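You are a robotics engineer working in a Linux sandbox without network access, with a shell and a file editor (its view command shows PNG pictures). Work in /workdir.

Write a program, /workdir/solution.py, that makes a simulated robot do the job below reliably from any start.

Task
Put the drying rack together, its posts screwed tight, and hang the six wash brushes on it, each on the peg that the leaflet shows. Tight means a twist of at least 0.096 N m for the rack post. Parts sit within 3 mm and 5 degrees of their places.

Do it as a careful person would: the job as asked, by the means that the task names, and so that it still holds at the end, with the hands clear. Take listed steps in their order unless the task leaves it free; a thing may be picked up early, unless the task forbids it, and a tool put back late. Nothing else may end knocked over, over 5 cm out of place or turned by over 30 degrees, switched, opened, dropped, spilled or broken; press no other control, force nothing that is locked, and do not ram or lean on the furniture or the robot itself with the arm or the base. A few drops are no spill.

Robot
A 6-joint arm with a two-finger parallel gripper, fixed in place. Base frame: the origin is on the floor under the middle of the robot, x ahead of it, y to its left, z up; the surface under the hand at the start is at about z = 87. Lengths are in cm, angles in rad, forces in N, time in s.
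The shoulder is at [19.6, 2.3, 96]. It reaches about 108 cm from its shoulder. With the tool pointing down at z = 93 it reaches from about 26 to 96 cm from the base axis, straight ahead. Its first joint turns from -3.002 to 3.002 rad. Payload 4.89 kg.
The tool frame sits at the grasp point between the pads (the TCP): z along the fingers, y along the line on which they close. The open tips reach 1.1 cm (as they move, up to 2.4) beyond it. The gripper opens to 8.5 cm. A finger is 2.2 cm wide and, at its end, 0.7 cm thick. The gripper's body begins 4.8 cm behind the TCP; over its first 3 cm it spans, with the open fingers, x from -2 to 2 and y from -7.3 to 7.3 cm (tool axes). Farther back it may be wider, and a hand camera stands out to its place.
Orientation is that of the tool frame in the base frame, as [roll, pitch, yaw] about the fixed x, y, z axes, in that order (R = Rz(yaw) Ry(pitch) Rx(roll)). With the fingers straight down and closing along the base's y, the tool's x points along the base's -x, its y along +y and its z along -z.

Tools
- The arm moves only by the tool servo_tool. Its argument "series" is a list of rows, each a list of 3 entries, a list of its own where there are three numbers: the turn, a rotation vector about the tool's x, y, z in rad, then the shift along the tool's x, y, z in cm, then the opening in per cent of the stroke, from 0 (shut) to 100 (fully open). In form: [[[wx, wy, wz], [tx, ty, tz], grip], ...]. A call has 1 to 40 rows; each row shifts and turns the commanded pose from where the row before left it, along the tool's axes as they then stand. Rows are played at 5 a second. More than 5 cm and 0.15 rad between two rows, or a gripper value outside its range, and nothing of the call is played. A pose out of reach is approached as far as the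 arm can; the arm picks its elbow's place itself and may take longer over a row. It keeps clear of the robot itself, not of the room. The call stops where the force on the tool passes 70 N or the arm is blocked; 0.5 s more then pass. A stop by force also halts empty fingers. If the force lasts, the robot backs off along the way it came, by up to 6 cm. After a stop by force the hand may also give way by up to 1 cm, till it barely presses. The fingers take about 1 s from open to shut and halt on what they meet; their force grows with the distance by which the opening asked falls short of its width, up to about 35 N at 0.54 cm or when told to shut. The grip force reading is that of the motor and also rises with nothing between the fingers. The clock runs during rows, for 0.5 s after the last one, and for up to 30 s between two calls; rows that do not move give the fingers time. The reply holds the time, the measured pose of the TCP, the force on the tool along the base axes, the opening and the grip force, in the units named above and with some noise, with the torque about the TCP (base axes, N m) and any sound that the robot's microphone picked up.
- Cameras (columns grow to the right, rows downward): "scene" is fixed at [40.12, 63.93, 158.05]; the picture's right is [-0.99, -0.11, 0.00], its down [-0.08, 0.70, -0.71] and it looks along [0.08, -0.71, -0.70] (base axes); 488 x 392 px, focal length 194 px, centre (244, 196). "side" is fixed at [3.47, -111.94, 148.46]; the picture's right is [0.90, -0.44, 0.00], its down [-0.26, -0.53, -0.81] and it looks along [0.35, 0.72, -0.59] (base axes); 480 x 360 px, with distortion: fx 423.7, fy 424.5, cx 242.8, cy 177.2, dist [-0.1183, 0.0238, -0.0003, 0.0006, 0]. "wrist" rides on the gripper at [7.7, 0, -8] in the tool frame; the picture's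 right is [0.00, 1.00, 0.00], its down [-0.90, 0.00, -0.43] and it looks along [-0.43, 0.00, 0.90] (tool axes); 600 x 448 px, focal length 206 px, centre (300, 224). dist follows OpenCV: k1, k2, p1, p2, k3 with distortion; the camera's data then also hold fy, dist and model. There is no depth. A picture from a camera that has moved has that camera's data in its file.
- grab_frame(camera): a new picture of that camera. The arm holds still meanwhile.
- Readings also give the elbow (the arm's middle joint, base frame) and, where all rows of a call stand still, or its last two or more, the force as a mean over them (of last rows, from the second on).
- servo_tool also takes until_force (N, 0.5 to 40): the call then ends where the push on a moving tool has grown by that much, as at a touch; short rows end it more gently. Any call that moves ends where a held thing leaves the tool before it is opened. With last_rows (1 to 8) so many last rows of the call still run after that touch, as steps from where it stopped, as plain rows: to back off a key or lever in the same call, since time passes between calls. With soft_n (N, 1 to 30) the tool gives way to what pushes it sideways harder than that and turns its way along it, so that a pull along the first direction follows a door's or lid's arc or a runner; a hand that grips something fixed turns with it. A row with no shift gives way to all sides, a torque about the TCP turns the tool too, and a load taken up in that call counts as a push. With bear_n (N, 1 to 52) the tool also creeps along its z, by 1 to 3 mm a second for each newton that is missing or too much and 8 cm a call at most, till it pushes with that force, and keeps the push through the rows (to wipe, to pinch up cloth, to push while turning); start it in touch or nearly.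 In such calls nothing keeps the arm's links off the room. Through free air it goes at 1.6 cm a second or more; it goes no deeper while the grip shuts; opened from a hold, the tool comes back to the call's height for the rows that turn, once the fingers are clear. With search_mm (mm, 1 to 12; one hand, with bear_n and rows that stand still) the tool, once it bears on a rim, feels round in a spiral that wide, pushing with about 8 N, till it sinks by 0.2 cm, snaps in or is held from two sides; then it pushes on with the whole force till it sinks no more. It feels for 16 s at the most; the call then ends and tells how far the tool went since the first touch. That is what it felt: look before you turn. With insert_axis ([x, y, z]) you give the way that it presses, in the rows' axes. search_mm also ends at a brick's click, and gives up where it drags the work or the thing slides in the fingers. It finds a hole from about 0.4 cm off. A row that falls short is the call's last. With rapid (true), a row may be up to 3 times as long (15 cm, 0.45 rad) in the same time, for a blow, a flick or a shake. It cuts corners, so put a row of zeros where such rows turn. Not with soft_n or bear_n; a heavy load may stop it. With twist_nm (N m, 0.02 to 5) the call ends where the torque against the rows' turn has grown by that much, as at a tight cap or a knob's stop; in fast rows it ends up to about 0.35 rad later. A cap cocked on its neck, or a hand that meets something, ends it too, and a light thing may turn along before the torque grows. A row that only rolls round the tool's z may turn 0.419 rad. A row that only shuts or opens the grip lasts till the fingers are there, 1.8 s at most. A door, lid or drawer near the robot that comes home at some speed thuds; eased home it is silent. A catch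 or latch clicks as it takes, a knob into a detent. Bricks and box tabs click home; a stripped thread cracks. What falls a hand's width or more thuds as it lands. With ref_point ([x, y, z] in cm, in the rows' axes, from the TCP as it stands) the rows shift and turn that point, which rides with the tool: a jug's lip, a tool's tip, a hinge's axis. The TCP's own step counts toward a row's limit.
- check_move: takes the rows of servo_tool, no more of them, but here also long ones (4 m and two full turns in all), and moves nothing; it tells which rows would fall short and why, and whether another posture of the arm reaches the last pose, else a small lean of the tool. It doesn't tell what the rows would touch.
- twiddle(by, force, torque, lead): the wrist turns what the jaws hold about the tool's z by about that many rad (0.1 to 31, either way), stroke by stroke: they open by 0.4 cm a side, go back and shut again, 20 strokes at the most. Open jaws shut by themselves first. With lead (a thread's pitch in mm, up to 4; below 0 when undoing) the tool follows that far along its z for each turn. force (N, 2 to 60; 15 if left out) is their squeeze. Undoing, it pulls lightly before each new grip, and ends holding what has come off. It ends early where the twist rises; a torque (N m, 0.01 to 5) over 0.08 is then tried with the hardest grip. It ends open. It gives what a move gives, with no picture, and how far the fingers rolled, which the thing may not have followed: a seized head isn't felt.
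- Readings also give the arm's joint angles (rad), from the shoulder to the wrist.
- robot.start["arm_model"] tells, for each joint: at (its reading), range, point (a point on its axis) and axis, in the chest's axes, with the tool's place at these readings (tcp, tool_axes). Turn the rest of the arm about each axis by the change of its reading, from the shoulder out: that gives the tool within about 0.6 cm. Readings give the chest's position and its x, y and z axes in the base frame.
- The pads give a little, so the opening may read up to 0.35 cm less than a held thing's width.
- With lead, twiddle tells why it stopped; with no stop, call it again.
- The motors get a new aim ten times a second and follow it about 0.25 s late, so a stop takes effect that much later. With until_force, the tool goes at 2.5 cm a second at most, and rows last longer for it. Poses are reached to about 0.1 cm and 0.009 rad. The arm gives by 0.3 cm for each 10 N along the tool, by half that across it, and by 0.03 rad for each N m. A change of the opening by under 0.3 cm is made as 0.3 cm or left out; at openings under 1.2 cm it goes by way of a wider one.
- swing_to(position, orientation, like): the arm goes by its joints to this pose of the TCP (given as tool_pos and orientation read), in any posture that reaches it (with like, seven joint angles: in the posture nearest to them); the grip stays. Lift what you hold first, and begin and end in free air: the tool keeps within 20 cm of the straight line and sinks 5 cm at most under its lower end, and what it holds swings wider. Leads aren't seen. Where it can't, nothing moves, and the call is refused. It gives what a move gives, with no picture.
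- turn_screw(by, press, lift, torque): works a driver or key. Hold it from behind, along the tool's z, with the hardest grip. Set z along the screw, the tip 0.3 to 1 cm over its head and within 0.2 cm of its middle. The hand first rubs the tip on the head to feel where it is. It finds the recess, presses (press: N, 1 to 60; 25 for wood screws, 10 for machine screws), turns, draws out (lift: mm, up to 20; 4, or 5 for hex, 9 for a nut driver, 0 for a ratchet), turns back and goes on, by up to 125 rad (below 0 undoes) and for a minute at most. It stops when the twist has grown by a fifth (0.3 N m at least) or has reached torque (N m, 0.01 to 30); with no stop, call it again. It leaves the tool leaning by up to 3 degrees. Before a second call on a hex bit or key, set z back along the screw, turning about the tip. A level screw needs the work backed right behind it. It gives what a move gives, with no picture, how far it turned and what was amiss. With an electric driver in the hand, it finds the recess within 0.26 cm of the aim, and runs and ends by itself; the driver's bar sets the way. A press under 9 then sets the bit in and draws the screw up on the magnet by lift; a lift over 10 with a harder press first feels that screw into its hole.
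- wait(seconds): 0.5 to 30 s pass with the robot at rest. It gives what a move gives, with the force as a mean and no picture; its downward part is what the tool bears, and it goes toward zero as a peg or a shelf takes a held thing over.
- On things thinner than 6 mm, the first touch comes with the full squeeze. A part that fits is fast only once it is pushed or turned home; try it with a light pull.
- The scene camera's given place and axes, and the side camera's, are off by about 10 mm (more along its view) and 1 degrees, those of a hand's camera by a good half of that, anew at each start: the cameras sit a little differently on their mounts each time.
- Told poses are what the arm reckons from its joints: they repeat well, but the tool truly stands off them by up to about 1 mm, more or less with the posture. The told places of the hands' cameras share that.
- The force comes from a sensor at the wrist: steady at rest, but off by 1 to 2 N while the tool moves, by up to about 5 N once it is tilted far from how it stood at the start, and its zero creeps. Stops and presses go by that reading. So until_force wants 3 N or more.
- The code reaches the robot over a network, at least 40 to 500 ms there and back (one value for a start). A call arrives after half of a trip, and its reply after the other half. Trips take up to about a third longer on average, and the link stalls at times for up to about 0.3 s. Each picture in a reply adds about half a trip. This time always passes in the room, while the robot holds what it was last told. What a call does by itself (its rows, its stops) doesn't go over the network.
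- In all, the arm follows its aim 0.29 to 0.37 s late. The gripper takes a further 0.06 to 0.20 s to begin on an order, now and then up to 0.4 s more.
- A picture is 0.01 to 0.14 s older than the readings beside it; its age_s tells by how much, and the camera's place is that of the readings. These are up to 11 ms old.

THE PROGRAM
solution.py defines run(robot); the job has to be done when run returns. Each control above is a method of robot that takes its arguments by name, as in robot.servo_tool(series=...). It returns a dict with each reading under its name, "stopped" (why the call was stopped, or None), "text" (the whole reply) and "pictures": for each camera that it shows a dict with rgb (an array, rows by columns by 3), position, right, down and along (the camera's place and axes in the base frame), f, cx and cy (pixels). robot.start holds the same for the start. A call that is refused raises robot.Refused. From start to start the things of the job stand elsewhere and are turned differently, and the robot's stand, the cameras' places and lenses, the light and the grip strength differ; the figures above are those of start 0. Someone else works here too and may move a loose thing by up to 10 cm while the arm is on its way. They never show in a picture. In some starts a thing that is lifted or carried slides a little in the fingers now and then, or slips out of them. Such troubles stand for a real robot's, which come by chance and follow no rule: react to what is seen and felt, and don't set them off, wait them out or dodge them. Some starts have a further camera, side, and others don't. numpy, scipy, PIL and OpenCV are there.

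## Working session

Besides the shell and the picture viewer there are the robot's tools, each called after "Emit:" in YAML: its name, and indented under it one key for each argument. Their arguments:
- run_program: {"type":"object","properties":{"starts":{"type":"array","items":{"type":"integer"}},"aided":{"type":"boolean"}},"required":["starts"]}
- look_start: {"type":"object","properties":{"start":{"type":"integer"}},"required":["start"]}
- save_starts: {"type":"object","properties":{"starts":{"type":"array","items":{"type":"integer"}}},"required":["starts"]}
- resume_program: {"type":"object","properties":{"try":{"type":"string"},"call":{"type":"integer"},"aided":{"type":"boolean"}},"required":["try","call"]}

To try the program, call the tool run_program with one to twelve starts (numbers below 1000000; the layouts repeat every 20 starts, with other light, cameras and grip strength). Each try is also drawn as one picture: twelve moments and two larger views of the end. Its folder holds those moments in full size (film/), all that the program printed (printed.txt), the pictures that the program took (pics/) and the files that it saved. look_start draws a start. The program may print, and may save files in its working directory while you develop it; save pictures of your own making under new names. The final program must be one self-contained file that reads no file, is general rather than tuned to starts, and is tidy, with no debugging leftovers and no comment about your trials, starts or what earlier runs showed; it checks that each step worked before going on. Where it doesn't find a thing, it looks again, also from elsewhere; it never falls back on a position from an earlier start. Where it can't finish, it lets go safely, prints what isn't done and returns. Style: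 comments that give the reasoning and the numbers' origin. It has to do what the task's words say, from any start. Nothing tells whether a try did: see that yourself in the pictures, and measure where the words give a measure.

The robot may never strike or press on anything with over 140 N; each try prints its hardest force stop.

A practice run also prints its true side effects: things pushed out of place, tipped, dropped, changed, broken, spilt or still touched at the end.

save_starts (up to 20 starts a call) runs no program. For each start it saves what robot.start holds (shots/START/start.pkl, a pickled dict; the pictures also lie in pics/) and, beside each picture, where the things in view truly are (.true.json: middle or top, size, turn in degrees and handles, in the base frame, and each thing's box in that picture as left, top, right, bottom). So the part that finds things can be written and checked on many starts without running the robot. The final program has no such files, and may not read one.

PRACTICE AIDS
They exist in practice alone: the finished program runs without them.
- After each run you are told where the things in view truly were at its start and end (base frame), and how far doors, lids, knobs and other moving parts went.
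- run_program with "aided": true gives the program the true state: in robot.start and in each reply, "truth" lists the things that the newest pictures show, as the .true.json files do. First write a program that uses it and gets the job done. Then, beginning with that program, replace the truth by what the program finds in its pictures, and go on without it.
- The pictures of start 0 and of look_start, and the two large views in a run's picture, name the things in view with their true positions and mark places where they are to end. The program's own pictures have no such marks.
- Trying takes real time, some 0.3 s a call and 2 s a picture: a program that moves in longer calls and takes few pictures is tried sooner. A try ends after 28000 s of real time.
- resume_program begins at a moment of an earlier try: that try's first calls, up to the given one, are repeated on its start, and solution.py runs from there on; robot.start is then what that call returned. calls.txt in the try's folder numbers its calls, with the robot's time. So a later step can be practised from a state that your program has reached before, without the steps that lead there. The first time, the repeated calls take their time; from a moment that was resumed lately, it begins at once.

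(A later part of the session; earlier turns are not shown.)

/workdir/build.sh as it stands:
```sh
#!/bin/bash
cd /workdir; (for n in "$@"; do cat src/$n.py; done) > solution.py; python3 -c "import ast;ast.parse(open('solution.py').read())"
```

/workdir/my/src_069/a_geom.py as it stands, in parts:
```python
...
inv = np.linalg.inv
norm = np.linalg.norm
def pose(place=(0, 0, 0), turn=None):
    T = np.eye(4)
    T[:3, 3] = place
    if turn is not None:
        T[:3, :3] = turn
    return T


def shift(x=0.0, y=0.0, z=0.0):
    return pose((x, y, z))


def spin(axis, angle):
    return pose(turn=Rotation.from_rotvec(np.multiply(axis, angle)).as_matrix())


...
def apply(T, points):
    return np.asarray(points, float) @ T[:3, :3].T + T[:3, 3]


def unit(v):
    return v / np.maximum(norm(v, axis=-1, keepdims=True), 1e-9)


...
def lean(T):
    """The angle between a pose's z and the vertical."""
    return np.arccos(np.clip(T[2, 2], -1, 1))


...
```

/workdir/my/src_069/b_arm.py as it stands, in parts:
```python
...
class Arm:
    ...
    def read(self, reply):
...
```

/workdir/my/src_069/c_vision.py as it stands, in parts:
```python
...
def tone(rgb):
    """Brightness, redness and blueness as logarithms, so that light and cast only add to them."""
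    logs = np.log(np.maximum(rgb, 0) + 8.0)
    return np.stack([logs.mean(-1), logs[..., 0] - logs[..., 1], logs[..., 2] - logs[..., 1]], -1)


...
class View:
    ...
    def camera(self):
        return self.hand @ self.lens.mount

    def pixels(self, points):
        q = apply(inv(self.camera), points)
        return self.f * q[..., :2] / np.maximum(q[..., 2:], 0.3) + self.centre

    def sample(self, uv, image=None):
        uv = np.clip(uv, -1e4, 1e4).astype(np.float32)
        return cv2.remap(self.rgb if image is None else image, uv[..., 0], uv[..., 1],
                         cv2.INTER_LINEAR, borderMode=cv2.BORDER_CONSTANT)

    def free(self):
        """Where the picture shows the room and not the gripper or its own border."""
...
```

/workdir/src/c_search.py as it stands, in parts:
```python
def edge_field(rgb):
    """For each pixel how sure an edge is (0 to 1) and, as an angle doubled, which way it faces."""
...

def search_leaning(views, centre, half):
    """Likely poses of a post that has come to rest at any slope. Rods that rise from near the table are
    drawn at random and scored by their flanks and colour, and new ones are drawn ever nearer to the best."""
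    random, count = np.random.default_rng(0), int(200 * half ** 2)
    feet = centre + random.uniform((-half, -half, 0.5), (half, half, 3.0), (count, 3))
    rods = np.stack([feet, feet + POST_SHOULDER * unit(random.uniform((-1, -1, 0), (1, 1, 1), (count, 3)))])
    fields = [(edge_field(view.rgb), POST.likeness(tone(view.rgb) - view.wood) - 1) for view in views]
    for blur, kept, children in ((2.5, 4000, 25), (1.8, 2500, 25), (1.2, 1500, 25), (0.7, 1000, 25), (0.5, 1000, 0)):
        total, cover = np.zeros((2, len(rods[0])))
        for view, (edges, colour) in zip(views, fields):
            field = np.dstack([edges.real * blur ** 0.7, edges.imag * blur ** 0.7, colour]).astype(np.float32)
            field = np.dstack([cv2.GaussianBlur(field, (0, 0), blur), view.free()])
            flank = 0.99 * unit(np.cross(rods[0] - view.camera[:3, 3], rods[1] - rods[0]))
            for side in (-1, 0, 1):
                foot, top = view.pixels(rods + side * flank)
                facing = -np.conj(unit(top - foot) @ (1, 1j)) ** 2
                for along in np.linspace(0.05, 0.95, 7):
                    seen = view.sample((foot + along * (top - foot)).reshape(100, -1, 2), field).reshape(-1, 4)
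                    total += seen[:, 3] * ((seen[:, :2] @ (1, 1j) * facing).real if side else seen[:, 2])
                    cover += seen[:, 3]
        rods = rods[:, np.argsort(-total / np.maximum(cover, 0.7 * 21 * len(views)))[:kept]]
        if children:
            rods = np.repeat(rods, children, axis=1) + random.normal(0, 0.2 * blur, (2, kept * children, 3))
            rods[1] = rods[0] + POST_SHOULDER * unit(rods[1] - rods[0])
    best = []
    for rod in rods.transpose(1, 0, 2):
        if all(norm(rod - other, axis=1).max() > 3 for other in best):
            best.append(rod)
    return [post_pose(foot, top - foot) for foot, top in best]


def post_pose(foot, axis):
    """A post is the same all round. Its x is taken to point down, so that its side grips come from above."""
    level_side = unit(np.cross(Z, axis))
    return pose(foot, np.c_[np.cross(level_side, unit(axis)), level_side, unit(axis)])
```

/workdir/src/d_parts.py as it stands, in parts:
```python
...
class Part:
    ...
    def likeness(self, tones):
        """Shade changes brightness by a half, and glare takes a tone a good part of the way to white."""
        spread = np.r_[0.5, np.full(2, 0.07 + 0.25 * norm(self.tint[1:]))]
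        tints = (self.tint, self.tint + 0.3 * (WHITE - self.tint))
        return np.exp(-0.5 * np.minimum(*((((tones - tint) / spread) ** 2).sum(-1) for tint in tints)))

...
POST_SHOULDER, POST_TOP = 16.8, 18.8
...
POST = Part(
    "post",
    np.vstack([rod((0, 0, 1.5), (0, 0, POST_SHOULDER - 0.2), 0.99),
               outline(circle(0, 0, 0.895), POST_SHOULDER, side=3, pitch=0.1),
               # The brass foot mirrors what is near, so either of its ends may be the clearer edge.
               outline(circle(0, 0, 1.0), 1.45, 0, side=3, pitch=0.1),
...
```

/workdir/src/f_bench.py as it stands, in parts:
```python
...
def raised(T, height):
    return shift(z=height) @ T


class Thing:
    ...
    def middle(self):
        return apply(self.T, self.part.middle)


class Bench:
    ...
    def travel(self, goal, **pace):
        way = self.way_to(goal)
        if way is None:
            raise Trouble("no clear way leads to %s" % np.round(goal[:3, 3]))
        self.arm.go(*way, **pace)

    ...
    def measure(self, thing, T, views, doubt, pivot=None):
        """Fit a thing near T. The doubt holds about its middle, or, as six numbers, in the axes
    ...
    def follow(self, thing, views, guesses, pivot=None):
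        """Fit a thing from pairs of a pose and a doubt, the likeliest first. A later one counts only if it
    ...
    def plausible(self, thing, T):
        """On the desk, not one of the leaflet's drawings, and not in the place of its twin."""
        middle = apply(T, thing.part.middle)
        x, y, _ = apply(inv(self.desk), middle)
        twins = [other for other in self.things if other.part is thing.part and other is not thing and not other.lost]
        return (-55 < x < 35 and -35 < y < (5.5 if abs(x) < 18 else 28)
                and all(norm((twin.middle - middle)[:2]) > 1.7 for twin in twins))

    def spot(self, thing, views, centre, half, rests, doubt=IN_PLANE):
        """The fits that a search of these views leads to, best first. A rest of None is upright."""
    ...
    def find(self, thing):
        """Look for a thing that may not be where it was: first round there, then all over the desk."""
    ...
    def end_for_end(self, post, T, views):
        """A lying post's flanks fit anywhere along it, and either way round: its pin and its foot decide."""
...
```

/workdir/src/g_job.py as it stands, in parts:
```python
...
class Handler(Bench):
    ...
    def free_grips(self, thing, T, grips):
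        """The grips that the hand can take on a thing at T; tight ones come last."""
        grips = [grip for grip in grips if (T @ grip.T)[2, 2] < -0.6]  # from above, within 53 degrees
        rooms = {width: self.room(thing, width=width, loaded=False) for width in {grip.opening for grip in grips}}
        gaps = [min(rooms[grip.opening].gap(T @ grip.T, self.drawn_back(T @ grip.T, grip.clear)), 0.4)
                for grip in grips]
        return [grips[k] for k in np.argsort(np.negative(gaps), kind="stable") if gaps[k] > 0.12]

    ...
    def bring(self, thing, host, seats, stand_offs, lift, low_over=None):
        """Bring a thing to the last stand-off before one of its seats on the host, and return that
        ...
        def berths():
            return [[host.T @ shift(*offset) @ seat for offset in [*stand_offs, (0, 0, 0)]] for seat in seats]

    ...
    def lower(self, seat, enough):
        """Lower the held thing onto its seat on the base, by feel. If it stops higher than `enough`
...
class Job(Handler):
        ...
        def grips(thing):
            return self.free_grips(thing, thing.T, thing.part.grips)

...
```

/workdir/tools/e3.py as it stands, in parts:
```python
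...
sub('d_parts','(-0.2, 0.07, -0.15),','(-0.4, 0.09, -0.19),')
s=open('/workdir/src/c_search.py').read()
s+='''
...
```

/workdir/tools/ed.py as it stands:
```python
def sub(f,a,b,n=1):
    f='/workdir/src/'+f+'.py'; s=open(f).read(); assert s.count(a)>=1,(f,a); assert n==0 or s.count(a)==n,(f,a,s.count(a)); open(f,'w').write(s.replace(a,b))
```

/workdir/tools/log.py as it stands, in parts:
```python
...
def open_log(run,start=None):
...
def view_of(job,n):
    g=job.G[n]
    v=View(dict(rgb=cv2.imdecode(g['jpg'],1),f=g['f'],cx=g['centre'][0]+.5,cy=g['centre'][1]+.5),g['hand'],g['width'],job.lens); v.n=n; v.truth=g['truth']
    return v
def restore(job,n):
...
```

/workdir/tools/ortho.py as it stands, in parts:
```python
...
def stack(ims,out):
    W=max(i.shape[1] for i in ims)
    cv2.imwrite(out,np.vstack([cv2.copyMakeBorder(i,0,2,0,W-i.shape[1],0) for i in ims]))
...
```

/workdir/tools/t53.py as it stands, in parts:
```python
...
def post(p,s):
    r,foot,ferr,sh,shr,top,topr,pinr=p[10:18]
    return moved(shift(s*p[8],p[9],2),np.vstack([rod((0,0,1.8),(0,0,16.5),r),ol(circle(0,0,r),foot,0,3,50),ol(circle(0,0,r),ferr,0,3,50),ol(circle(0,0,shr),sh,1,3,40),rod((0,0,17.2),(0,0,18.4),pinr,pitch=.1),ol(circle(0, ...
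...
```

```bash
cd /workdir/tools && cat > e4.py <<'EOF'
s=open('/workdir/src/c_search.py').read()
s=s[:s.index('\n\ndef search_leaning')]
s+='''

def search_leaning(views, centre, half):
    """Likely poses of a post that leans on something. Sloping rods are drawn at random and scored by
    their flanks and colour; the better ones are then shaken into place, in ever sharper pictures."""
    random, count = np.random.default_rng(0), 800 * half ** 2
    feet = centre + random.uniform((-half, -half, 0.5), (half, half, 3.0), (count, 3))
    rise, way = random.uniform(0.2, 0.98, count), random.uniform(0, 2 * np.pi, count)
    axes = np.c_[np.sqrt(1 - rise ** 2)[:, None] * np.c_[np.cos(way), np.sin(way)], rise]
    rods = np.stack([feet, feet + POST_SHOULDER * axes])[:, :, None]  # ends, rods, tries of each, coordinates
    fields = [(edge_field(view.rgb), POST.likeness(tone(view.rgb) - view.wood) - 1) for view in views]
    for blur, kept in ((2.5, 8000), (2.0, 4000), (1.5, 2000), (1.0, 1000), (0.7, 500), (0.5, 500)):
        total, cover = np.zeros((2, *rods.shape[1:3]))
        for view, (edges, colour) in zip(views, fields):
            field = np.dstack([edges.real * blur ** 0.7, edges.imag * blur ** 0.7, colour]).astype(np.float32)
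            field = np.dstack([cv2.GaussianBlur(field, (0, 0), blur), view.free()])
            flank = 0.99 * unit(np.cross(rods[0] - view.camera[:3, 3], rods[1] - rods[0]))
            for side in (-1, 0, 1):
                foot, top = view.pixels(rods + side * flank)
                facing = -np.conj(unit(top - foot) @ (1, 1j)) ** 2
                for along in np.linspace(0.05, 0.95, 7):
                    seen = view.sample((foot + along * (top - foot)).reshape(100, -1, 2), field).reshape(*total.shape, 4)
                    total += seen[..., 3] * ((seen[..., :2] @ (1, 1j) * facing).real if side else seen[..., 2])
                    cover += seen[..., 3]
        score = total / np.maximum(cover, 0.7 * 21 * len(views)) - (rods[1, ..., 2] - rods[0, ..., 2] < 2.5)
        order = np.argsort(-score.max(1))[:kept]
        best = rods[:, order, score.argmax(1)[order]]
        rods = best[:, :, None] + random.normal(0, 0.25 * blur, (2, kept, 40, 3)) * np.linspace(0, 1, 40)[:, None] ** 0.3
        rods[1] = rods[0] + POST_SHOULDER * unit(rods[1] - rods[0])
    distinct = []
    for rod in best.transpose(1, 0, 2):
        if all(norm(rod - other, axis=1).max() > 3 for other in distinct):
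            distinct.append(rod)
    return [post_pose(foot, top - foot) for foot, top in distinct]


def post_pose(foot, axis):
    """A post is the same all round. Its x is taken to point down, so that its side grips come from above."""
    level_side = unit(np.cross(Z, axis))
    return pose(foot, np.c_[np.cross(level_side, unit(axis)), level_side, unit(axis)])
'''
open('/workdir/src/c_search.py','w').write(s)
EOF
python e4.py; grep -n "spot post" -B7 ../runs/070_start44[01]/printed.txt | grep "view\|spot" | awk '{print $1,$2,$3,$4}' | sed 's/.*070_//' | tr '\n' ';' | cut -c1-2500; cat > t123.py <<'EOF'
from log import *
import time
np.set_printoptions(precision=2,suppress=True,linewidth=200)
TRUE={440:(54.8,-35.6,94.9),441:(51.1,-43.1,95.6)}
CASES=[(440,(43,44),0),(441,(30,31),1),(440,(47,48,49),0),(441,(34,35,36),1)]
if __name__=='__main__':
 for s,ns,k in CASES:
    job=open_log('070_start%d'%s); restore(job,ns[0]); views=[view_of(job,n) for n in ns]; post=job.posts[k]
    c,h=(np.r_[post.middle[:2],job.table],22) if len(ns)==2 else (apply(job.desk,(-10,-5,0)),42)
    t=time.time(); Ts=search_leaning(views,c,h); print(s,ns,len(Ts),'%.1fs'%(time.time()-t),'true at rank',[i for i,T in enumerate(Ts) if norm(apply(T,POST.middle)-TRUE[s])<3])
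    for T in Ts[:5]:
        f=job.measure(post,T,views,(0.3,0.3,0.03,0.02))
        print('   ',apply(T,POST.middle),T[:3,2],'s%.2f l%.2f n%d'%(f.score,f.likeness,f.count),'desk',apply(inv(job.desk),apply(T,POST.middle)))
EOF
echo; python t123.py
```

```text
start440/printed.txt-40- #27 view 10;start440/printed.txt-42- #29 view 11;start440/printed.txt-44- #31 view 12;start440/printed.txt:45: spot post cpu;start440/printed.txt:46: spot post cpu;start440/printed.txt-209- #77 view 25;start440/printed.txt-211- #79 view 26;start440/printed.txt:214: spot post cpu;start440/printed.txt-271- #89 view 31;start440/printed.txt-273- #91 view 32;start440/printed.txt-275- #93 view 33;start440/printed.txt:278: spot post cpu;start440/printed.txt-388- #130 view 43;start440/printed.txt-390- #132 view 44;start440/printed.txt:393: spot post cpu;start440/printed.txt-485- #142 view 49;start440/printed.txt-487- #144 view 50;start440/printed.txt-489- #146 view 51;start440/printed.txt:492: spot post cpu;start440/printed.txt-574- #152 view 54;start440/printed.txt-576- #154 view 55;start440/printed.txt:579: spot post cpu;start440/printed.txt-665- #160 view 58;start440/printed.txt-667- #162 view 59;start440/printed.txt-669- #164 view 60;start440/printed.txt:672: spot post cpu;start441/printed.txt-39- #26 view 10;start441/printed.txt-41- #28 view 11;start441/printed.txt-43- #30 view 12;start441/printed.txt:44: spot post cpu;start441/printed.txt:45: spot post cpu;start441/printed.txt-256- #98 view 30;start441/printed.txt-258- #100 view 31;start441/printed.txt:261: spot post cpu;start441/printed.txt-351- #110 view 36;start441/printed.txt-353- #112 view 37;start441/printed.txt-355- #114 view 38;start441/printed.txt:358: spot post cpu;start441/printed.txt-442- #124 view 43;start441/printed.txt-444- #126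 view 44;start441/printed.txt:447: spot post cpu;start441/printed.txt-504- #136 view 49;start441/printed.txt-506- #138 view 50;start441/printed.txt-508- #140 view 51;start441/printed.txt:511: spot post cpu;

440 (43, 44) 33 3.0s true at rank [0, 2, 5, 10, 13, 16, 21, 23]
    [ 55.29 -35.74  95.22] [ 0.73 -0.15  0.66] s0.48 l0.89 n527 desk [-26.03   9.28   8.19]
    [ 57.56 -36.51  96.55] [ 0.78 -0.22  0.58] s0.35 l0.78 n505 desk [-25.22  11.53   9.52]
    [ 56.35 -35.99  94.19] [ 0.86 -0.18  0.48] s0.38 l0.88 n565 desk [-25.75  10.34   7.16]
    [ 52.08 -61.12  89.39] [-0.09 -0.98  0.15] s0.37 l0.62 n452 desk [-0.7   5.68  2.36]
    [ 60.14 -37.58  97.55] [ 0.72 -0.16  0.67] s0.29 l0.68 n483 desk [-24.11  14.1   10.52]
441 (30, 31) 29 2.9s true at rank [0, 1, 6, 7, 11, 13, 15, 17, 21, 23, 25, 26]
    [ 50.82 -43.35  95.03] [0.76 0.12 0.64] s0.38 l0.76 n488 desk [-11.31   7.47   8.07]
    [ 49.99 -42.16  97.35] [0.43 0.28 0.86] s0.35 l0.80 n501 desk [-12.5    6.66  10.39]
    [ 54.5  -44.18  93.02] [0.83 0.09 0.55] s0.31 l0.87 n445 desk [-10.43  11.14   6.06]
    [ 54.48 -43.63  95.16] [0.9  0.05 0.43] s0.30 l0.83 n546 desk [-10.98  11.13   8.21]
    [ 53.53 -44.03  93.28] [0.5  0.16 0.85] s0.32 l0.87 n453 desk [-10.59  10.17   6.32]
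440 (47, 48, 49) 57 10.4s true at rank [0, 1, 8, 9, 16, 25, 56]
    [ 56.39 -35.93  96.19] [ 0.76 -0.17  0.63] s0.37 l0.85 n462 desk [-25.81  10.38   9.16]
    [ 52.58 -35.09  92.96] [ 0.77 -0.17  0.62] s0.47 l0.80 n495 desk [-26.72   6.58   5.93]
    [ 51.91 -50.61  89.37] [-0.2   0.94  0.26] s0.30 l0.79 n226 desk [-11.21   5.67   2.34]
    [ 64.59 -31.85  92.81] [-0.79 -0.45  0.42] s0.28 l0.78 n562 desk [-29.77  18.64   5.78]
    [ 68.25 -29.44  90.95] [-0.79 -0.47  0.39] s0.28 l0.82 n489 desk [-32.12  22.33   3.92]
441 (34, 35, 36) 76 10.9s true at rank [1, 29, 31, 36, 51]
    [ 49.44 -55.68  88.86] [-0.06 -0.98  0.18] s0.25 l0.69 n582 desk [1.   5.92 1.9 ]
    [ 50.92 -43.17  95.43] [0.79 0.13 0.6 ] s0.65 l0.84 n448 desk [-11.49   7.57   8.47]
    [ 58.11 -76.47  91.18] [-0.44  0.79  0.42] s0.59 l0.78 n232 desk [21.91 14.31  4.22]
    [ 49.58 -48.59  88.1 ] [-0.05 -0.98  0.17] s0.28 l0.74 n556 desk [-6.08  6.16  1.14]
    [ 49.61 -62.08  88.85] [-0.08 -0.98  0.2 ] s0.20 l0.69 n664 desk [7.4  6.01 1.9 ]
```

```bash
cd /workdir/tools && cat > e5.py <<'EOF'
from ed import sub
sub('f_bench','''        rests = [raised(rest, z) for rest in part.rests for z in (0.0, 1.3)] + [None] * (part is POST)
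        for attempt in range(4):
            if attempt % 2 == 0 and thing.T is not None:
                centre, half = np.r_[thing.middle[:2], self.table], 22
''','''        rests = [raised(rest, z) for rest in part.rests for z in (0.0, 1.3)] + [None] * (part is POST)
        for attempt in range(4):
            round_there = attempt % 2 == 0 and last is not None
            if round_there:
                centre, half = np.r_[thing.middle[:2], self.table], 22
''')
sub('f_bench','''        part = thing.part
        rests = [raised''','''        part, last = thing.part, thing.T
        rests = [raised''')
sub('f_bench','''            if thing.T is not None:
                fits = [self.follow(thing, views, [(thing.T, (far, far, 0.1 * far, 0.1 * far)) for far in (0.5, 1.2)])]
            if not fits or fits[0].merit < 0.58:
                fits += self.spot(thing, views, centre, half, rests, (0.6, 0.8, 0.1, 0.05))
''','''            if last is not None:
                fits = [self.follow(thing, views, [(last, (far, far, 0.1 * far, 0.1 * far)) for far in (0.5, 1.2)])]
            if all(found.merit < 0.58 for found in fits):
                fits += self.spot(thing, views, centre, half, rests, (0.6, 0.8, 0.1, 0.05))
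            if all(found.merit < 0.58 for found in fits) and part is POST and round_there:
                leaning = [T for T in search_leaning(views, centre, 14) if self.plausible(thing, T)]
                fits += [self.end_for_end(thing, T, views) for T in leaning[:3]]
''')
sub('f_bench','''                guesses = [T for T, tried in zip(guesses, near) if not tried]
        raise''','''                guesses = [T for T, tried in zip(guesses, near) if not tried]
            thing.T = last
        raise''')
sub('f_bench','''        if thing.part is POST and best.T is not None and lean(best.T) > 1.0:
            best = self.measure(thing, self.end_for_end(thing, best.T, views + close), close, (0.2, 0.2, 0.05, 0.02))
''','''        if thing.part is POST and best.T is not None and lean(best.T) > 0.15:
            best = self.measure(thing, self.end_for_end(thing, best.T, views + close).T, close, (0.2, 0.2, 0.05, 0.02))
''')
sub('f_bench','''        """A lying post's flanks fit anywhere along it, and either way round: its pin and its foot decide."""''',
'''        """A fallen post's flanks fit anywhere along it, and either way round: its pin and its foot decide."""''')
sub('f_bench','''        middle = pose(POST.middle)
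        starts = (T @ middle @ shift(z=along) @ spin(X, flip) @ inv(middle)
                  for flip in FLIPS for along in np.arange(-3.2, 3.3, 0.4))
        return max((self.measure(post, start, views, (0.2, 0.2, 0.05, 0.02)) for start in starts), key=merit).T
''','''        starts = (post_pose(apply(T, POST.middle), way * T[:3, 2]) @ shift(z=along - POST.middle[2])
                  for way in (1, -1) for along in np.arange(-3.6, 3.7, 0.4))
        return max((self.measure(post, start, views, (0.2, 0.2, 0.05, 0.02)) for start in starts), key=merit)
''')
sub('f_bench','''        middle = apply(T, thing.part.middle)
        x, y, _ = apply(inv(self.desk), middle)
''','''        middle = apply(T, thing.part.middle)
        x, y, _ = apply(inv(self.desk), middle)
        if thing.part is POST:  # it can lean on the leaflet
            y = apply(inv(self.desk) @ T, POST.paint)[:, 1].min()
''')
sub('g_job','''    def bring(self, thing, host, seats, stand_offs, lift, low_over=None):''','''    def bring(self, thing, host, seats, stand_offs, lift, low_over=None, **pace):''')
sub('g_job','''            self.travel(berths()[k][stage] @ self.hold)
''','''            self.travel(berths()[k][stage] @ self.hold, **pace)
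''')
sub('g_job','''            # It is carried 5.7 cm over the table: should it slide by 2 cm, it still clears pins and studs.
            self.lower(self.bring(post, self.base, seats, [(0, -1.5, 3.7), (0, 0, 2.2)], 4.5), 0.85)
''','''            # It is carried 5.7 cm over the table: should it slide by 2 cm, it still clears pins and studs.
            # And it goes at 4 cm a second, as a post that lands at over 10 falls over.
            self.lower(self.bring(post, self.base, seats, [(-1.5, 0, 3.7), (0, 0, 2.2)], 4.5, stride=0.8), 0.85)
''')
EOF
python e5.py; cat > t124.py <<'EOF'
from log import *
import time
np.set_printoptions(precision=2,suppress=True,linewidth=200)
CASES=[(440,(43,44),(45,46),0),(440,(54,55),(56,57),0),(441,(30,31),(32,33),1),(444,(25,26),(27,28),1),(449,(25,26),(27,28),1),(450,(42,43),(44,45),0),(453,(25,26),(27,28),1)]
for s,ns,cs,k in CASES:
    job=open_log('070_start%d'%s); restore(job,ns[0]); post=job.posts[k]
    if ns[0]==54: post.T=job.G[43]['state'][job.things.index(post)][0]
    sets=[[view_of(job,n) for n in ns],[]]
    job.look=lambda *a,**k: sets.pop(0) if sets else []
    job.overview=lambda *a: []; job.review=lambda *a: None
    t=time.time()
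    try: job.find(post)
    except Missing as e: print(s,e); continue
    D=inv(job.desk)@post.T
    g=job.free_grips(post,post.T,POST.grips)
    print(s,ns,'%.0fs'%(time.time()-t),post.middle,'desk',apply(D,POST.middle),D[:3,2],'x',post.T[:3,0],'grips',len(g),[POST.grips.index(q) for q in g])
EOF
python t124.py
```

```text
440 (43, 44) 30s [ 54.78 -35.54  94.96] desk [-26.23   8.77   7.93] [0.18 0.75 0.64] x [ 0.62 -0.14 -0.77] grips 3 [28, 30, 29]
440 (54, 55) 30s [ 54.84 -35.58  95.01] desk [-26.19   8.83   7.98] [0.18 0.75 0.64] x [ 0.62 -0.14 -0.77] grips 2 [28, 30]
441 (30, 31) 1s [ 40.78 -25.31  97.69] desk [-29.48  -2.33  10.73] [-0. -0.  1.] x [1.   0.01 0.  ] grips 11 [0, 1, 2, 3, 5, 6, 7, 8, 9, 10, 11]
444 (25, 26) 29s [ 48.45 -56.38  90.25] desk [-1.73  1.19  3.23] [1. 0. 0.] x [ 0. -0. -1.] grips 0 []
449 (25, 26) 1s [ 51.03 -44.48  97.63] desk [-24.29  -1.71  10.68] [0. 0. 1.] x [1.   0.01 0.  ] grips 11 [0, 1, 2, 3, 5, 6, 7, 8, 9, 10, 11]
450 the post is nowhere to be seen
453 (25, 26) 28s [ 55.28 -26.42  88.45] desk [-25.05   7.05   1.42] [ 0.98 -0.16  0.09] x [-0.01 -0.09 -1.  ] grips 0 []
```

```bash
cd /workdir/tools && cat > t124.py <<'EOF'
from log import *
import time
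np.set_printoptions(precision=2,suppress=True,linewidth=200)
CASES=[(441,(30,31),()),(444,(25,26),(27,28)),(449,(25,26),(27,28)),(450,(42,43),(44,45)),(453,(25,26),(27,28))]
for s,ns,cs in CASES:
    job=open_log('070_start%d'%s); restore(job,ns[0]); post=[p for p in job.posts if p.lost][0]
    sets=[[view_of(job,n) for n in ns],[view_of(job,n) for n in cs]]
    job.look=lambda *a,**k: sets.pop(0) if sets else []
    job.overview=lambda *a: []; job.review=lambda *a: None
    t=time.time()
    try: job.find(post)
    except Missing as e: print(s,e); continue
    D=inv(job.desk)@post.T
    g=job.free_grips(post,post.T,POST.grips)
    print(s,ns,'%.0fs'%(time.time()-t),post.middle,'desk',apply(D,POST.middle),D[:3,2],'x',post.T[:3,0],'grips',len(g),[POST.grips.index(q) for q in g])
EOF
python t124.py
```

```text
441 (30, 31) 29s [ 50.95 -43.12  95.76] desk [-11.54   7.6    8.8 ] [-0.12  0.77  0.63] x [ 0.62  0.11 -0.78] grips 30 [12, 13, 14, 16, 17, 18, 20, 21, 22, 24, 25, 26, 28, 29, 30, 32, 33, 34, 36, 37, 38, 40, 41, 42, 44, 45, 46, 48, 49, 50]
444 (25, 26) 28s [ 48.53 -56.45  90.11] desk [-1.64  1.26  3.08] [1.   0.   0.01] x [-0.   -0.01 -1.  ] grips 0 []
449 (25, 26) 12s [ 56.65 -50.43  88.01] desk [-23.94   6.46   1.06] [-1.    0.05  0.  ] x [ 0.  0. -1.] grips 0 []
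450 (42, 43) 5s [80.5   1.55 97.63] desk [-31.3    0.73  10.6 ] [0. 0. 1.] x [1. 0. 0.] grips 6 [0, 1, 2, 9, 10, 11]
453 the post is nowhere to be seen
```

```bash
cd /workdir/tools && awk '/TEST DROP/{f=1} f' ../runs/070_start453/printed.txt | grep -v servo | cut -c1-150 | awk '!/fit post/ || NR<16 || (NR>48 && NR<54)' | head -26; cat > t125.py <<'EOF'
from log import *
np.set_printoptions(precision=2,suppress=True,linewidth=200)
job=open_log('070_start453'); restore(job,25); post=[p for p in job.posts if p.lost][0]
sets=[[view_of(job,n) for n in (25,26)],[view_of(job,n) for n in (27,28)]]
job.look=lambda *a,**k: sets.pop(0) if sets else []
job.overview=lambda *a: []; job.review=lambda *a: None
for name in ('end_for_end','tumbled','spot'):
    def wrap_(name,f=getattr(job,name)):
        def g(*a,**k):
            r=f(*a,**k)
            for q in (r if isinstance(r,list) else [r])[:4]: print(name,'s%.2f l%.2f n%d'%(q.score,q.likeness,q.count),apply(inv(job.desk)@q.T,POST.middle),(inv(job.desk)@q.T)[:3,2])
            return r
        return g
    setattr(job,name,wrap_(name))
try: job.find(post)
except Missing as e: print(e)
EOF
python t125.py
```

```text
right post: TEST DROP row 8 at [-8.7  1.  15.1]
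    #78 view 25
    #80 view 26
      fit post v[25, 26] s0.32 l0.21 n343 step [-0.485 -0.363  0.553 -0.059  0.004 -0.003] mid [ 48.615 -43.033 102.688]
      fit post v[25, 26] s0.35 l0.16 n464 step [-1.192  1.318 -0.736  0.09   0.129  0.003] mid [ 48.475 -42.503 101.302]
      spot post cpu 3.3 [[ 54.3 -35.3  87.9] s0.62 l0.84 n330] [[ 57.  -17.2  87.5] s0.58 l0.89 n350] [[ 56.9 -17.2  87.7] s0.58 l0.89 n351]
      fit post v[25, 26, 25, 26] s0.63 l0.83 n596 step [ 0.012 -0.137  0.009 -0.023 -0.023 -0.048] mid [ 55.243 -25.981  88.504]
      fit post v[25, 26] s0.63 l0.83 n298 step [ 0.008 -0.007 -0.001 -0.002 -0.002 -0.001] mid [ 55.23  -25.982  88.517]
      fit post v[25, 26, 25, 26] s0.58 l0.89 n704 step [ 0.028  0.005  0.002  0.001 -0.002  0.004] mid [ 55.308 -26.44   88.376]
      fit post v[25, 26] s0.58 l0.89 n352 step [-0.006 -0.019 -0.001 -0.001  0.001 -0.   ] mid [ 55.298 -26.437  88.377]
      fit post v[25, 26, 25, 26] s0.59 l0.89 n702 step [ 0.279  0.163  0.014  0.011 -0.019  0.01 ] mid [ 55.316 -26.444  88.365]
      fit post v[25, 26] s0.59 l0.89 n350 step [-0.032 -0.014 -0.001 -0.     0.003 -0.   ] mid [ 55.307 -26.441  88.372]
      fit post v[25, 26, 25, 26] s0.34 l0.79 n746 step [-0.122  0.038 -0.018 -0.005 -0.007 -0.   ] mid [ 54.882 -29.188  88.475]
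      fit post v[25, 26, 25, 26] s0.39 l0.78 n700 step [-0.224  0.114  0.343  0.009  0.017  0.002] mid [ 54.997 -28.428  88.406]
      fit post v[25, 26, 25, 26] s0.39 l0.78 n700 step [-0.31   0.133 -0.049  0.01   0.022  0.003] mid [ 54.992 -28.424  88.449]
      fit post v[25, 26] s0.62 l0.84 n301 step [-0.001  0.019  0.006  0.001  0.    -0.   ] mid [ 55.202 -25.969  88.558]
      fit post v[25, 26] s0.24 l0.80 n414 step [-0.204  0.341  0.     0.    -0.     0.001] mid [ 48.543 -24.642  97.629]
      fit holder v[25, 26] s0.79 l0.83 n282 step [ 0.166  0.102 -0.     0.     0.    -0.008] mid [ 48.878 -28.009  88.179]
      fit rail v[25, 26] s0.65 l0.85 n487 step [ 0.06   0.013  0.     0.    -0.     0.   ] mid [ 26.945 -55.692  87.829]
      fit red brush v[25, 26] s0.78 l0.92 n317 step [-0.007 -0.024 -0.    -0.     0.    -0.001] mid [ 33.724 -27.182  88.579]
      fit yellow brush v[25, 26] s0.80 l0.92 n201 step [-0.057 -0.006  0.     0.    -0.    -0.007] mid [ 34.152 -14.813  88.579]
      fit green brush v[25, 26] s0.77 l0.73 n341 step [-0.018 -0.013 -0.    -0.     0.     0.   ] mid [ 33.954 -35.405  88.579]
      fit blue brush v[25, 26] s0.77 l0.98 n240 step [-0.065  0.017 -0.     0.     0.     0.003] mid [ 34.439 -18.942  88.579]
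      fit white brush v[25, 26] s0.77 l0.97 n267 step [-0.07   0.014  0.     0.    -0.     0.002] mid [ 34.439 -31.319  88.579]
      fit black brush v[25, 26] s0.77 l0.89 n106 step [-0.021  0.001 -0.    -0.     0.     0.003] mid [ 34.807 -23.105  88.579]
      spot post cpu 0.8 [[ 62.3 -28.1  88.2] s0.32 l0.57 n417] [[ 66.1 -28.9  88.2] s0.31 l0.49 n318] [[ 43.1 -37.1  88.2] s0.28 l0.52 n596]
spot s0.58 l0.88 n351 [-25.05   7.03   1.44] [ 0.98 -0.16  0.08]
spot s0.56 l0.81 n340 [-23.36   7.07   0.96] [ 1.   -0.08 -0.05]
spot s0.55 l0.81 n375 [-23.48   7.1    1.02] [ 0.99 -0.11  0.01]
spot s0.53 l0.77 n333 [-23.9    7.24   0.82] [-1.    0.08  0.04]
end_for_end s0.28 l0.78 n501 [-5.15  5.45  2.58] [-0.93 -0.2   0.32]
end_for_end s0.35 l0.78 n487 [-1.34  5.67  2.7 ] [-0.91  0.24 -0.35]
end_for_end s0.32 l0.76 n439 [5.63 5.79 2.38] [ 0.94 -0.15  0.3 ]
end_for_end s0.52 l0.75 n893 [-24.7    7.53   0.58] [ 0.99 -0.15  0.07]
tumbled s0.49 l0.68 n533 [-24.68   7.55   0.63] [ 0.98 -0.16  0.08]
end_for_end s0.35 l0.78 n1042 [-8.13  5.76  2.57] [-0.99  0.07 -0.09]
tumbled s0.36 l0.78 n506 [-8.1   5.86  2.44] [-1.    0.06 -0.08]
the post is nowhere to be seen
```

```bash
cd /workdir && ls && ls src my | head -80 && wc -l src/*.py && cat tools/tidy.sh && cat dev.sh
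```

```text
build.sh
dev.sh
my
pics
runs
shots
solution.py
src
start0
tools
my:
b372.png
b399.png
b441.png
b443.png
c.png
c399.png
cal_069_start456.pkl
cal_069_start459.pkl
d.png
drops0.png
drops1.png
dry_a.txt
dry_b.txt
dry_c.txt
f363.png
final_041.py
final_049.py
final_053.py
final_056.py
final_061.py
final_067.py
final_069.py
leaf.png
m330.png
m331.png
m334.png
m_side_0.png
m_side_1.png
m_wrist_0.png
m_wrist_1.png
m_wrist_2.png
o.png
o2.png
p1.png
p2.png
p3.png
p349.png
p4.png
p441.png
p456.png
p459.png
post_tones.npy
posts.pkl
r441.png
s.png
s359.png
s363.png
s387.png
s411.png
s441.png
s456.png
s459.png
s_both.png
src_017
src_018
src_019
src_024
src_032
src_039
src_041
src_049
src_053
src_056
src_061
src_067
src_069
t74.png
t82.txt
t85.pkl
tmp.png
v322.png
z.png

src:
a_geom.py
b_arm.py
c_search.py
c_vision.py
d_parts.py
    95 src/a_geom.py
   180 src/b_arm.py
   124 src/c_search.py
   392 src/c_vision.py
   186 src/d_parts.py
   128 src/e_room.py
    35 src/exp_head.py
   410 src/f_bench.py
   626 src/g_job.py
    65 src/x_dev.py
    16 src/x_exp.py
    18 src/y1.py
    33 src/y10.py
    18 src/y11.py
     7 src/y12.py
     7 src/y13.py
    33 src/y14.py
    39 src/y15.py
    15 src/y16.py
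    52 src/y17.py
    36 src/y18.py
    26 src/y2.py
    25 src/y3.py
    27 src/y4.py
    22 src/y5.py
    29 src/y6.py
    19 src/y7.py
    11 src/y8.py
     5 src/y9.py
     1 src/z_arg.py
    14 src/z_res.py
  2694 total
#!/bin/bash
cd /workdir && ./build.sh a_geom b_arm c_vision c_search d_parts e_room f_bench g_job && awk 'length>120{print FILENAME": "FNR}' solution.py; python3 - <<'P'
import ast,re,collections
s=open('/workdir/solution.py').read()
t=ast.parse(s)
words=collections.Counter(re.findall(r'[A-Za-z_]\w*',s))
names=set()
for n in ast.walk(t):
    if isinstance(n,(ast.FunctionDef,ast.ClassDef)): names.add(n.name)
    if isinstance(n,ast.Name) and isinstance(n.ctx,ast.Store): names.add(n.id)
    if isinstance(n,ast.Attribute) and isinstance(n.ctx,ast.Store): names.add(n.attr)
    if isinstance(n,ast.alias): names.add(n.asname or n.name)
print('once:',[n for n in names if words[n]<2],'odd:',[l for l in s.splitlines() if re.search(r'truth|open\(|pickle|TODO|debug|start \d|layout',l)],len(s.splitlines()))
P
md5sum solution.py
#!/bin/bash
cd /workdir; ./build.sh a_geom b_arm c_vision c_search d_parts e_room f_bench g_job x_dev "$@"
```

```bash
cd /workdir && diff -r my/src_069 src | head -400
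```

```text
diff -r my/src_069/c_search.py src/c_search.py
84a85,124
> 
> 
> def search_leaning(views, centre, half):
>     """Likely poses of a post that leans on something. Sloping rods are drawn at random and scored by
>     their flanks and colour; the better ones are then shaken into place, in ever sharper pictures."""
>     random, count = np.random.default_rng(0), 800 * half ** 2
>     feet = centre + random.uniform((-half, -half, 0.5), (half, half, 3.0), (count, 3))
>     rise, way = random.uniform(0.2, 0.98, count), random.uniform(0, 2 * np.pi, count)
>     axes = np.c_[np.sqrt(1 - rise ** 2)[:, None] * np.c_[np.cos(way), np.sin(way)], rise]
>     rods = np.stack([feet, feet + POST_SHOULDER * axes])[:, :, None]  # ends, rods, tries of each, coordinates
>     fields = [(edge_field(view.rgb), POST.likeness(tone(view.rgb) - view.wood) - 1) for view in views]
>     for blur, kept in ((2.5, 8000), (2.0, 4000), (1.5, 2000), (1.0, 1000), (0.7, 500), (0.5, 500)):
>         total, cover = np.zeros((2, *rods.shape[1:3]))
>         for view, (edges, colour) in zip(views, fields):
>             field = np.dstack([edges.real * blur ** 0.7, edges.imag * blur ** 0.7, colour]).astype(np.float32)
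>             field = np.dstack([cv2.GaussianBlur(field, (0, 0), blur), view.free()])
>             flank = 0.99 * unit(np.cross(rods[0] - view.camera[:3, 3], rods[1] - rods[0]))
>             for side in (-1, 0, 1):
>                 foot, top = view.pixels(rods + side * flank)
>                 facing = -np.conj(unit(top - foot) @ (1, 1j)) ** 2
>                 for along in np.linspace(0.05, 0.95, 7):
>                     seen = view.sample((foot + along * (top - foot)).reshape(100, -1, 2), field).reshape(*total.shape, 4)
>                     total += seen[..., 3] * ((seen[..., :2] @ (1, 1j) * facing).real if side else seen[..., 2])
>                     cover += seen[..., 3]
>         score = total / np.maximum(cover, 0.7 * 21 * len(views)) - (rods[1, ..., 2] - rods[0, ..., 2] < 2.5)
>         order = np.argsort(-score.max(1))[:kept]
>         best = rods[:, order, score.argmax(1)[order]]
>         rods = best[:, :, None] + random.normal(0, 0.25 * blur, (2, kept, 40, 3)) * np.linspace(0, 1, 40)[:, None] ** 0.3
>         rods[1] = rods[0] + POST_SHOULDER * unit(rods[1] - rods[0])
>     distinct = []
>     for rod in best.transpose(1, 0, 2):
>         if all(norm(rod - other, axis=1).max() > 3 for other in distinct):
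>             distinct.append(rod)
>     return [post_pose(foot, top - foot) for foot, top in distinct]
> 
> 
> def post_pose(foot, axis):
>     """A post is the same all round. Its x is taken to point down, so that its side grips come from above."""
>     level_side = unit(np.cross(Z, axis))
>     return pose(foot, np.c_[np.cross(level_side, unit(axis)), level_side, unit(axis)])
diff -r my/src_069/d_parts.py src/d_parts.py
93a94,95
> PIN = rod((0, 0, POST_SHOULDER + 0.2), (0, 0, POST_TOP - 0.4), 0.38, pitch=0.1)
> POST_ENDS = Edges(PIN, rod((0, 0, 0.1), (0, 0, 1.5), 0.99, pitch=0.1))
101,102c103
<                rod((0, 0, POST_SHOULDER + 0.2), (0, 0, POST_TOP - 0.4), 0.38, pitch=0.1),
<                outline(circle(0, 0, 0.26), POST_TOP, side=1, pitch=0.1)]),
---
>                PIN, outline(circle(0, 0, 0.26), POST_TOP, side=1, pitch=0.1)]),
104c105
<     box((0,), (0,), np.linspace(1, 16, 31)), (-0.2, 0.07, -0.15),
---
>     box((0,), (0,), np.linspace(1, 16, 31)), (-0.4, 0.09, -0.19),
diff -r my/src_069/f_bench.py src/f_bench.py
181a182,183
>         if thing.part is POST:  # it can lean on the leaflet
>             y = apply(inv(self.desk) @ T, POST.paint)[:, 1].min()
333c335
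<         part = thing.part
---
>         part, last = thing.part, thing.T
336c338,339
<             if attempt % 2 == 0 and thing.T is not None:
---
>             round_there = attempt % 2 == 0 and last is not None
>             if round_there:
345,347c348,350
<             if thing.T is not None:
<                 fits = [self.follow(thing, views, [(thing.T, (far, far, 0.1 * far, 0.1 * far)) for far in (0.5, 1.2)])]
<             if not fits or fits[0].merit < 0.58:
---
>             if last is not None:
>                 fits = [self.follow(thing, views, [(last, (far, far, 0.1 * far, 0.1 * far)) for far in (0.5, 1.2)])]
>             if all(found.merit < 0.58 for found in fits):
348a352,354
>             if all(found.merit < 0.58 for found in fits) and part is POST and round_there:
>                 leaning = [T for T in search_leaning(views, centre, 14) if self.plausible(thing, T)]
>                 fits += [self.end_for_end(thing, T, views) for T in leaning[:3]]
361a368
>             thing.T = last
376a384,385
>         if thing.part is POST and best.T is not None and lean(best.T) > 0.15:
>             best = self.measure(thing, self.end_for_end(thing, best.T, views + close).T, close, (0.2, 0.2, 0.05, 0.02))
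377a387,396
> 
>     def end_for_end(self, post, T, views):
>         """A fallen post's flanks fit anywhere along it, and either way round: its pin and its foot decide."""
>         def merit(found):
>             ends = rate([(POST_ENDS, view) for view in views], found.T)
>             return found.score + ends.hits / max(ends.count, 1)
> 
>         starts = (post_pose(apply(T, POST.middle), way * T[:3, 2]) @ shift(z=along - POST.middle[2])
>                   for way in (1, -1) for along in np.arange(-3.6, 3.7, 0.4))
>         return max((self.measure(post, start, views, (0.2, 0.2, 0.05, 0.02)) for start in starts), key=merit)
diff -r my/src_069/g_job.py src/g_job.py
159c159
<         T = view.hand @ inv(self.hold)
---
>         T, pads = view.hand @ inv(self.hold), self.hold @ shift(z=1.5)
163c163,167
<         found = self.follow(self.held, [view], guesses, self.hold @ shift(z=1.5))
---
>         found = self.follow(self.held, [view], guesses, pads)
>         if not found.good:  # its heavy end may have swung down
>             guesses += [(raised(T @ pads @ spin(Y, angle) @ inv(pads), -drop), (0.4, 0.2, 0.4, 0.04, 0.08, 0.04))
>                         for angle in (0.15, -0.15, 0.3, -0.3, 0.45, -0.45) for drop in (0.0, 0.5)]
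>             found = self.follow(self.held, [view], guesses, pads)
190c194
<     def bring(self, thing, host, seats, stand_offs, lift, low_over=None):
---
>     def bring(self, thing, host, seats, stand_offs, lift, low_over=None, **pace):
211c215
<             self.travel(berths()[k][stage] @ self.hold)
---
>             self.travel(berths()[k][stage] @ self.hold, **pace)
446c450,451
<             self.lower(self.bring(post, self.base, seats, [(0, -1.5, 3.7), (0, 0, 2.2)], 4.5), 0.85)
---
>             # And it goes at 4 cm a second, as a post that lands at over 10 falls over.
>             self.lower(self.bring(post, self.base, seats, [(-1.5, 0, 3.7), (0, 0, 2.2)], 4.5, stride=0.8), 0.85)
Only in src: y18.py
```

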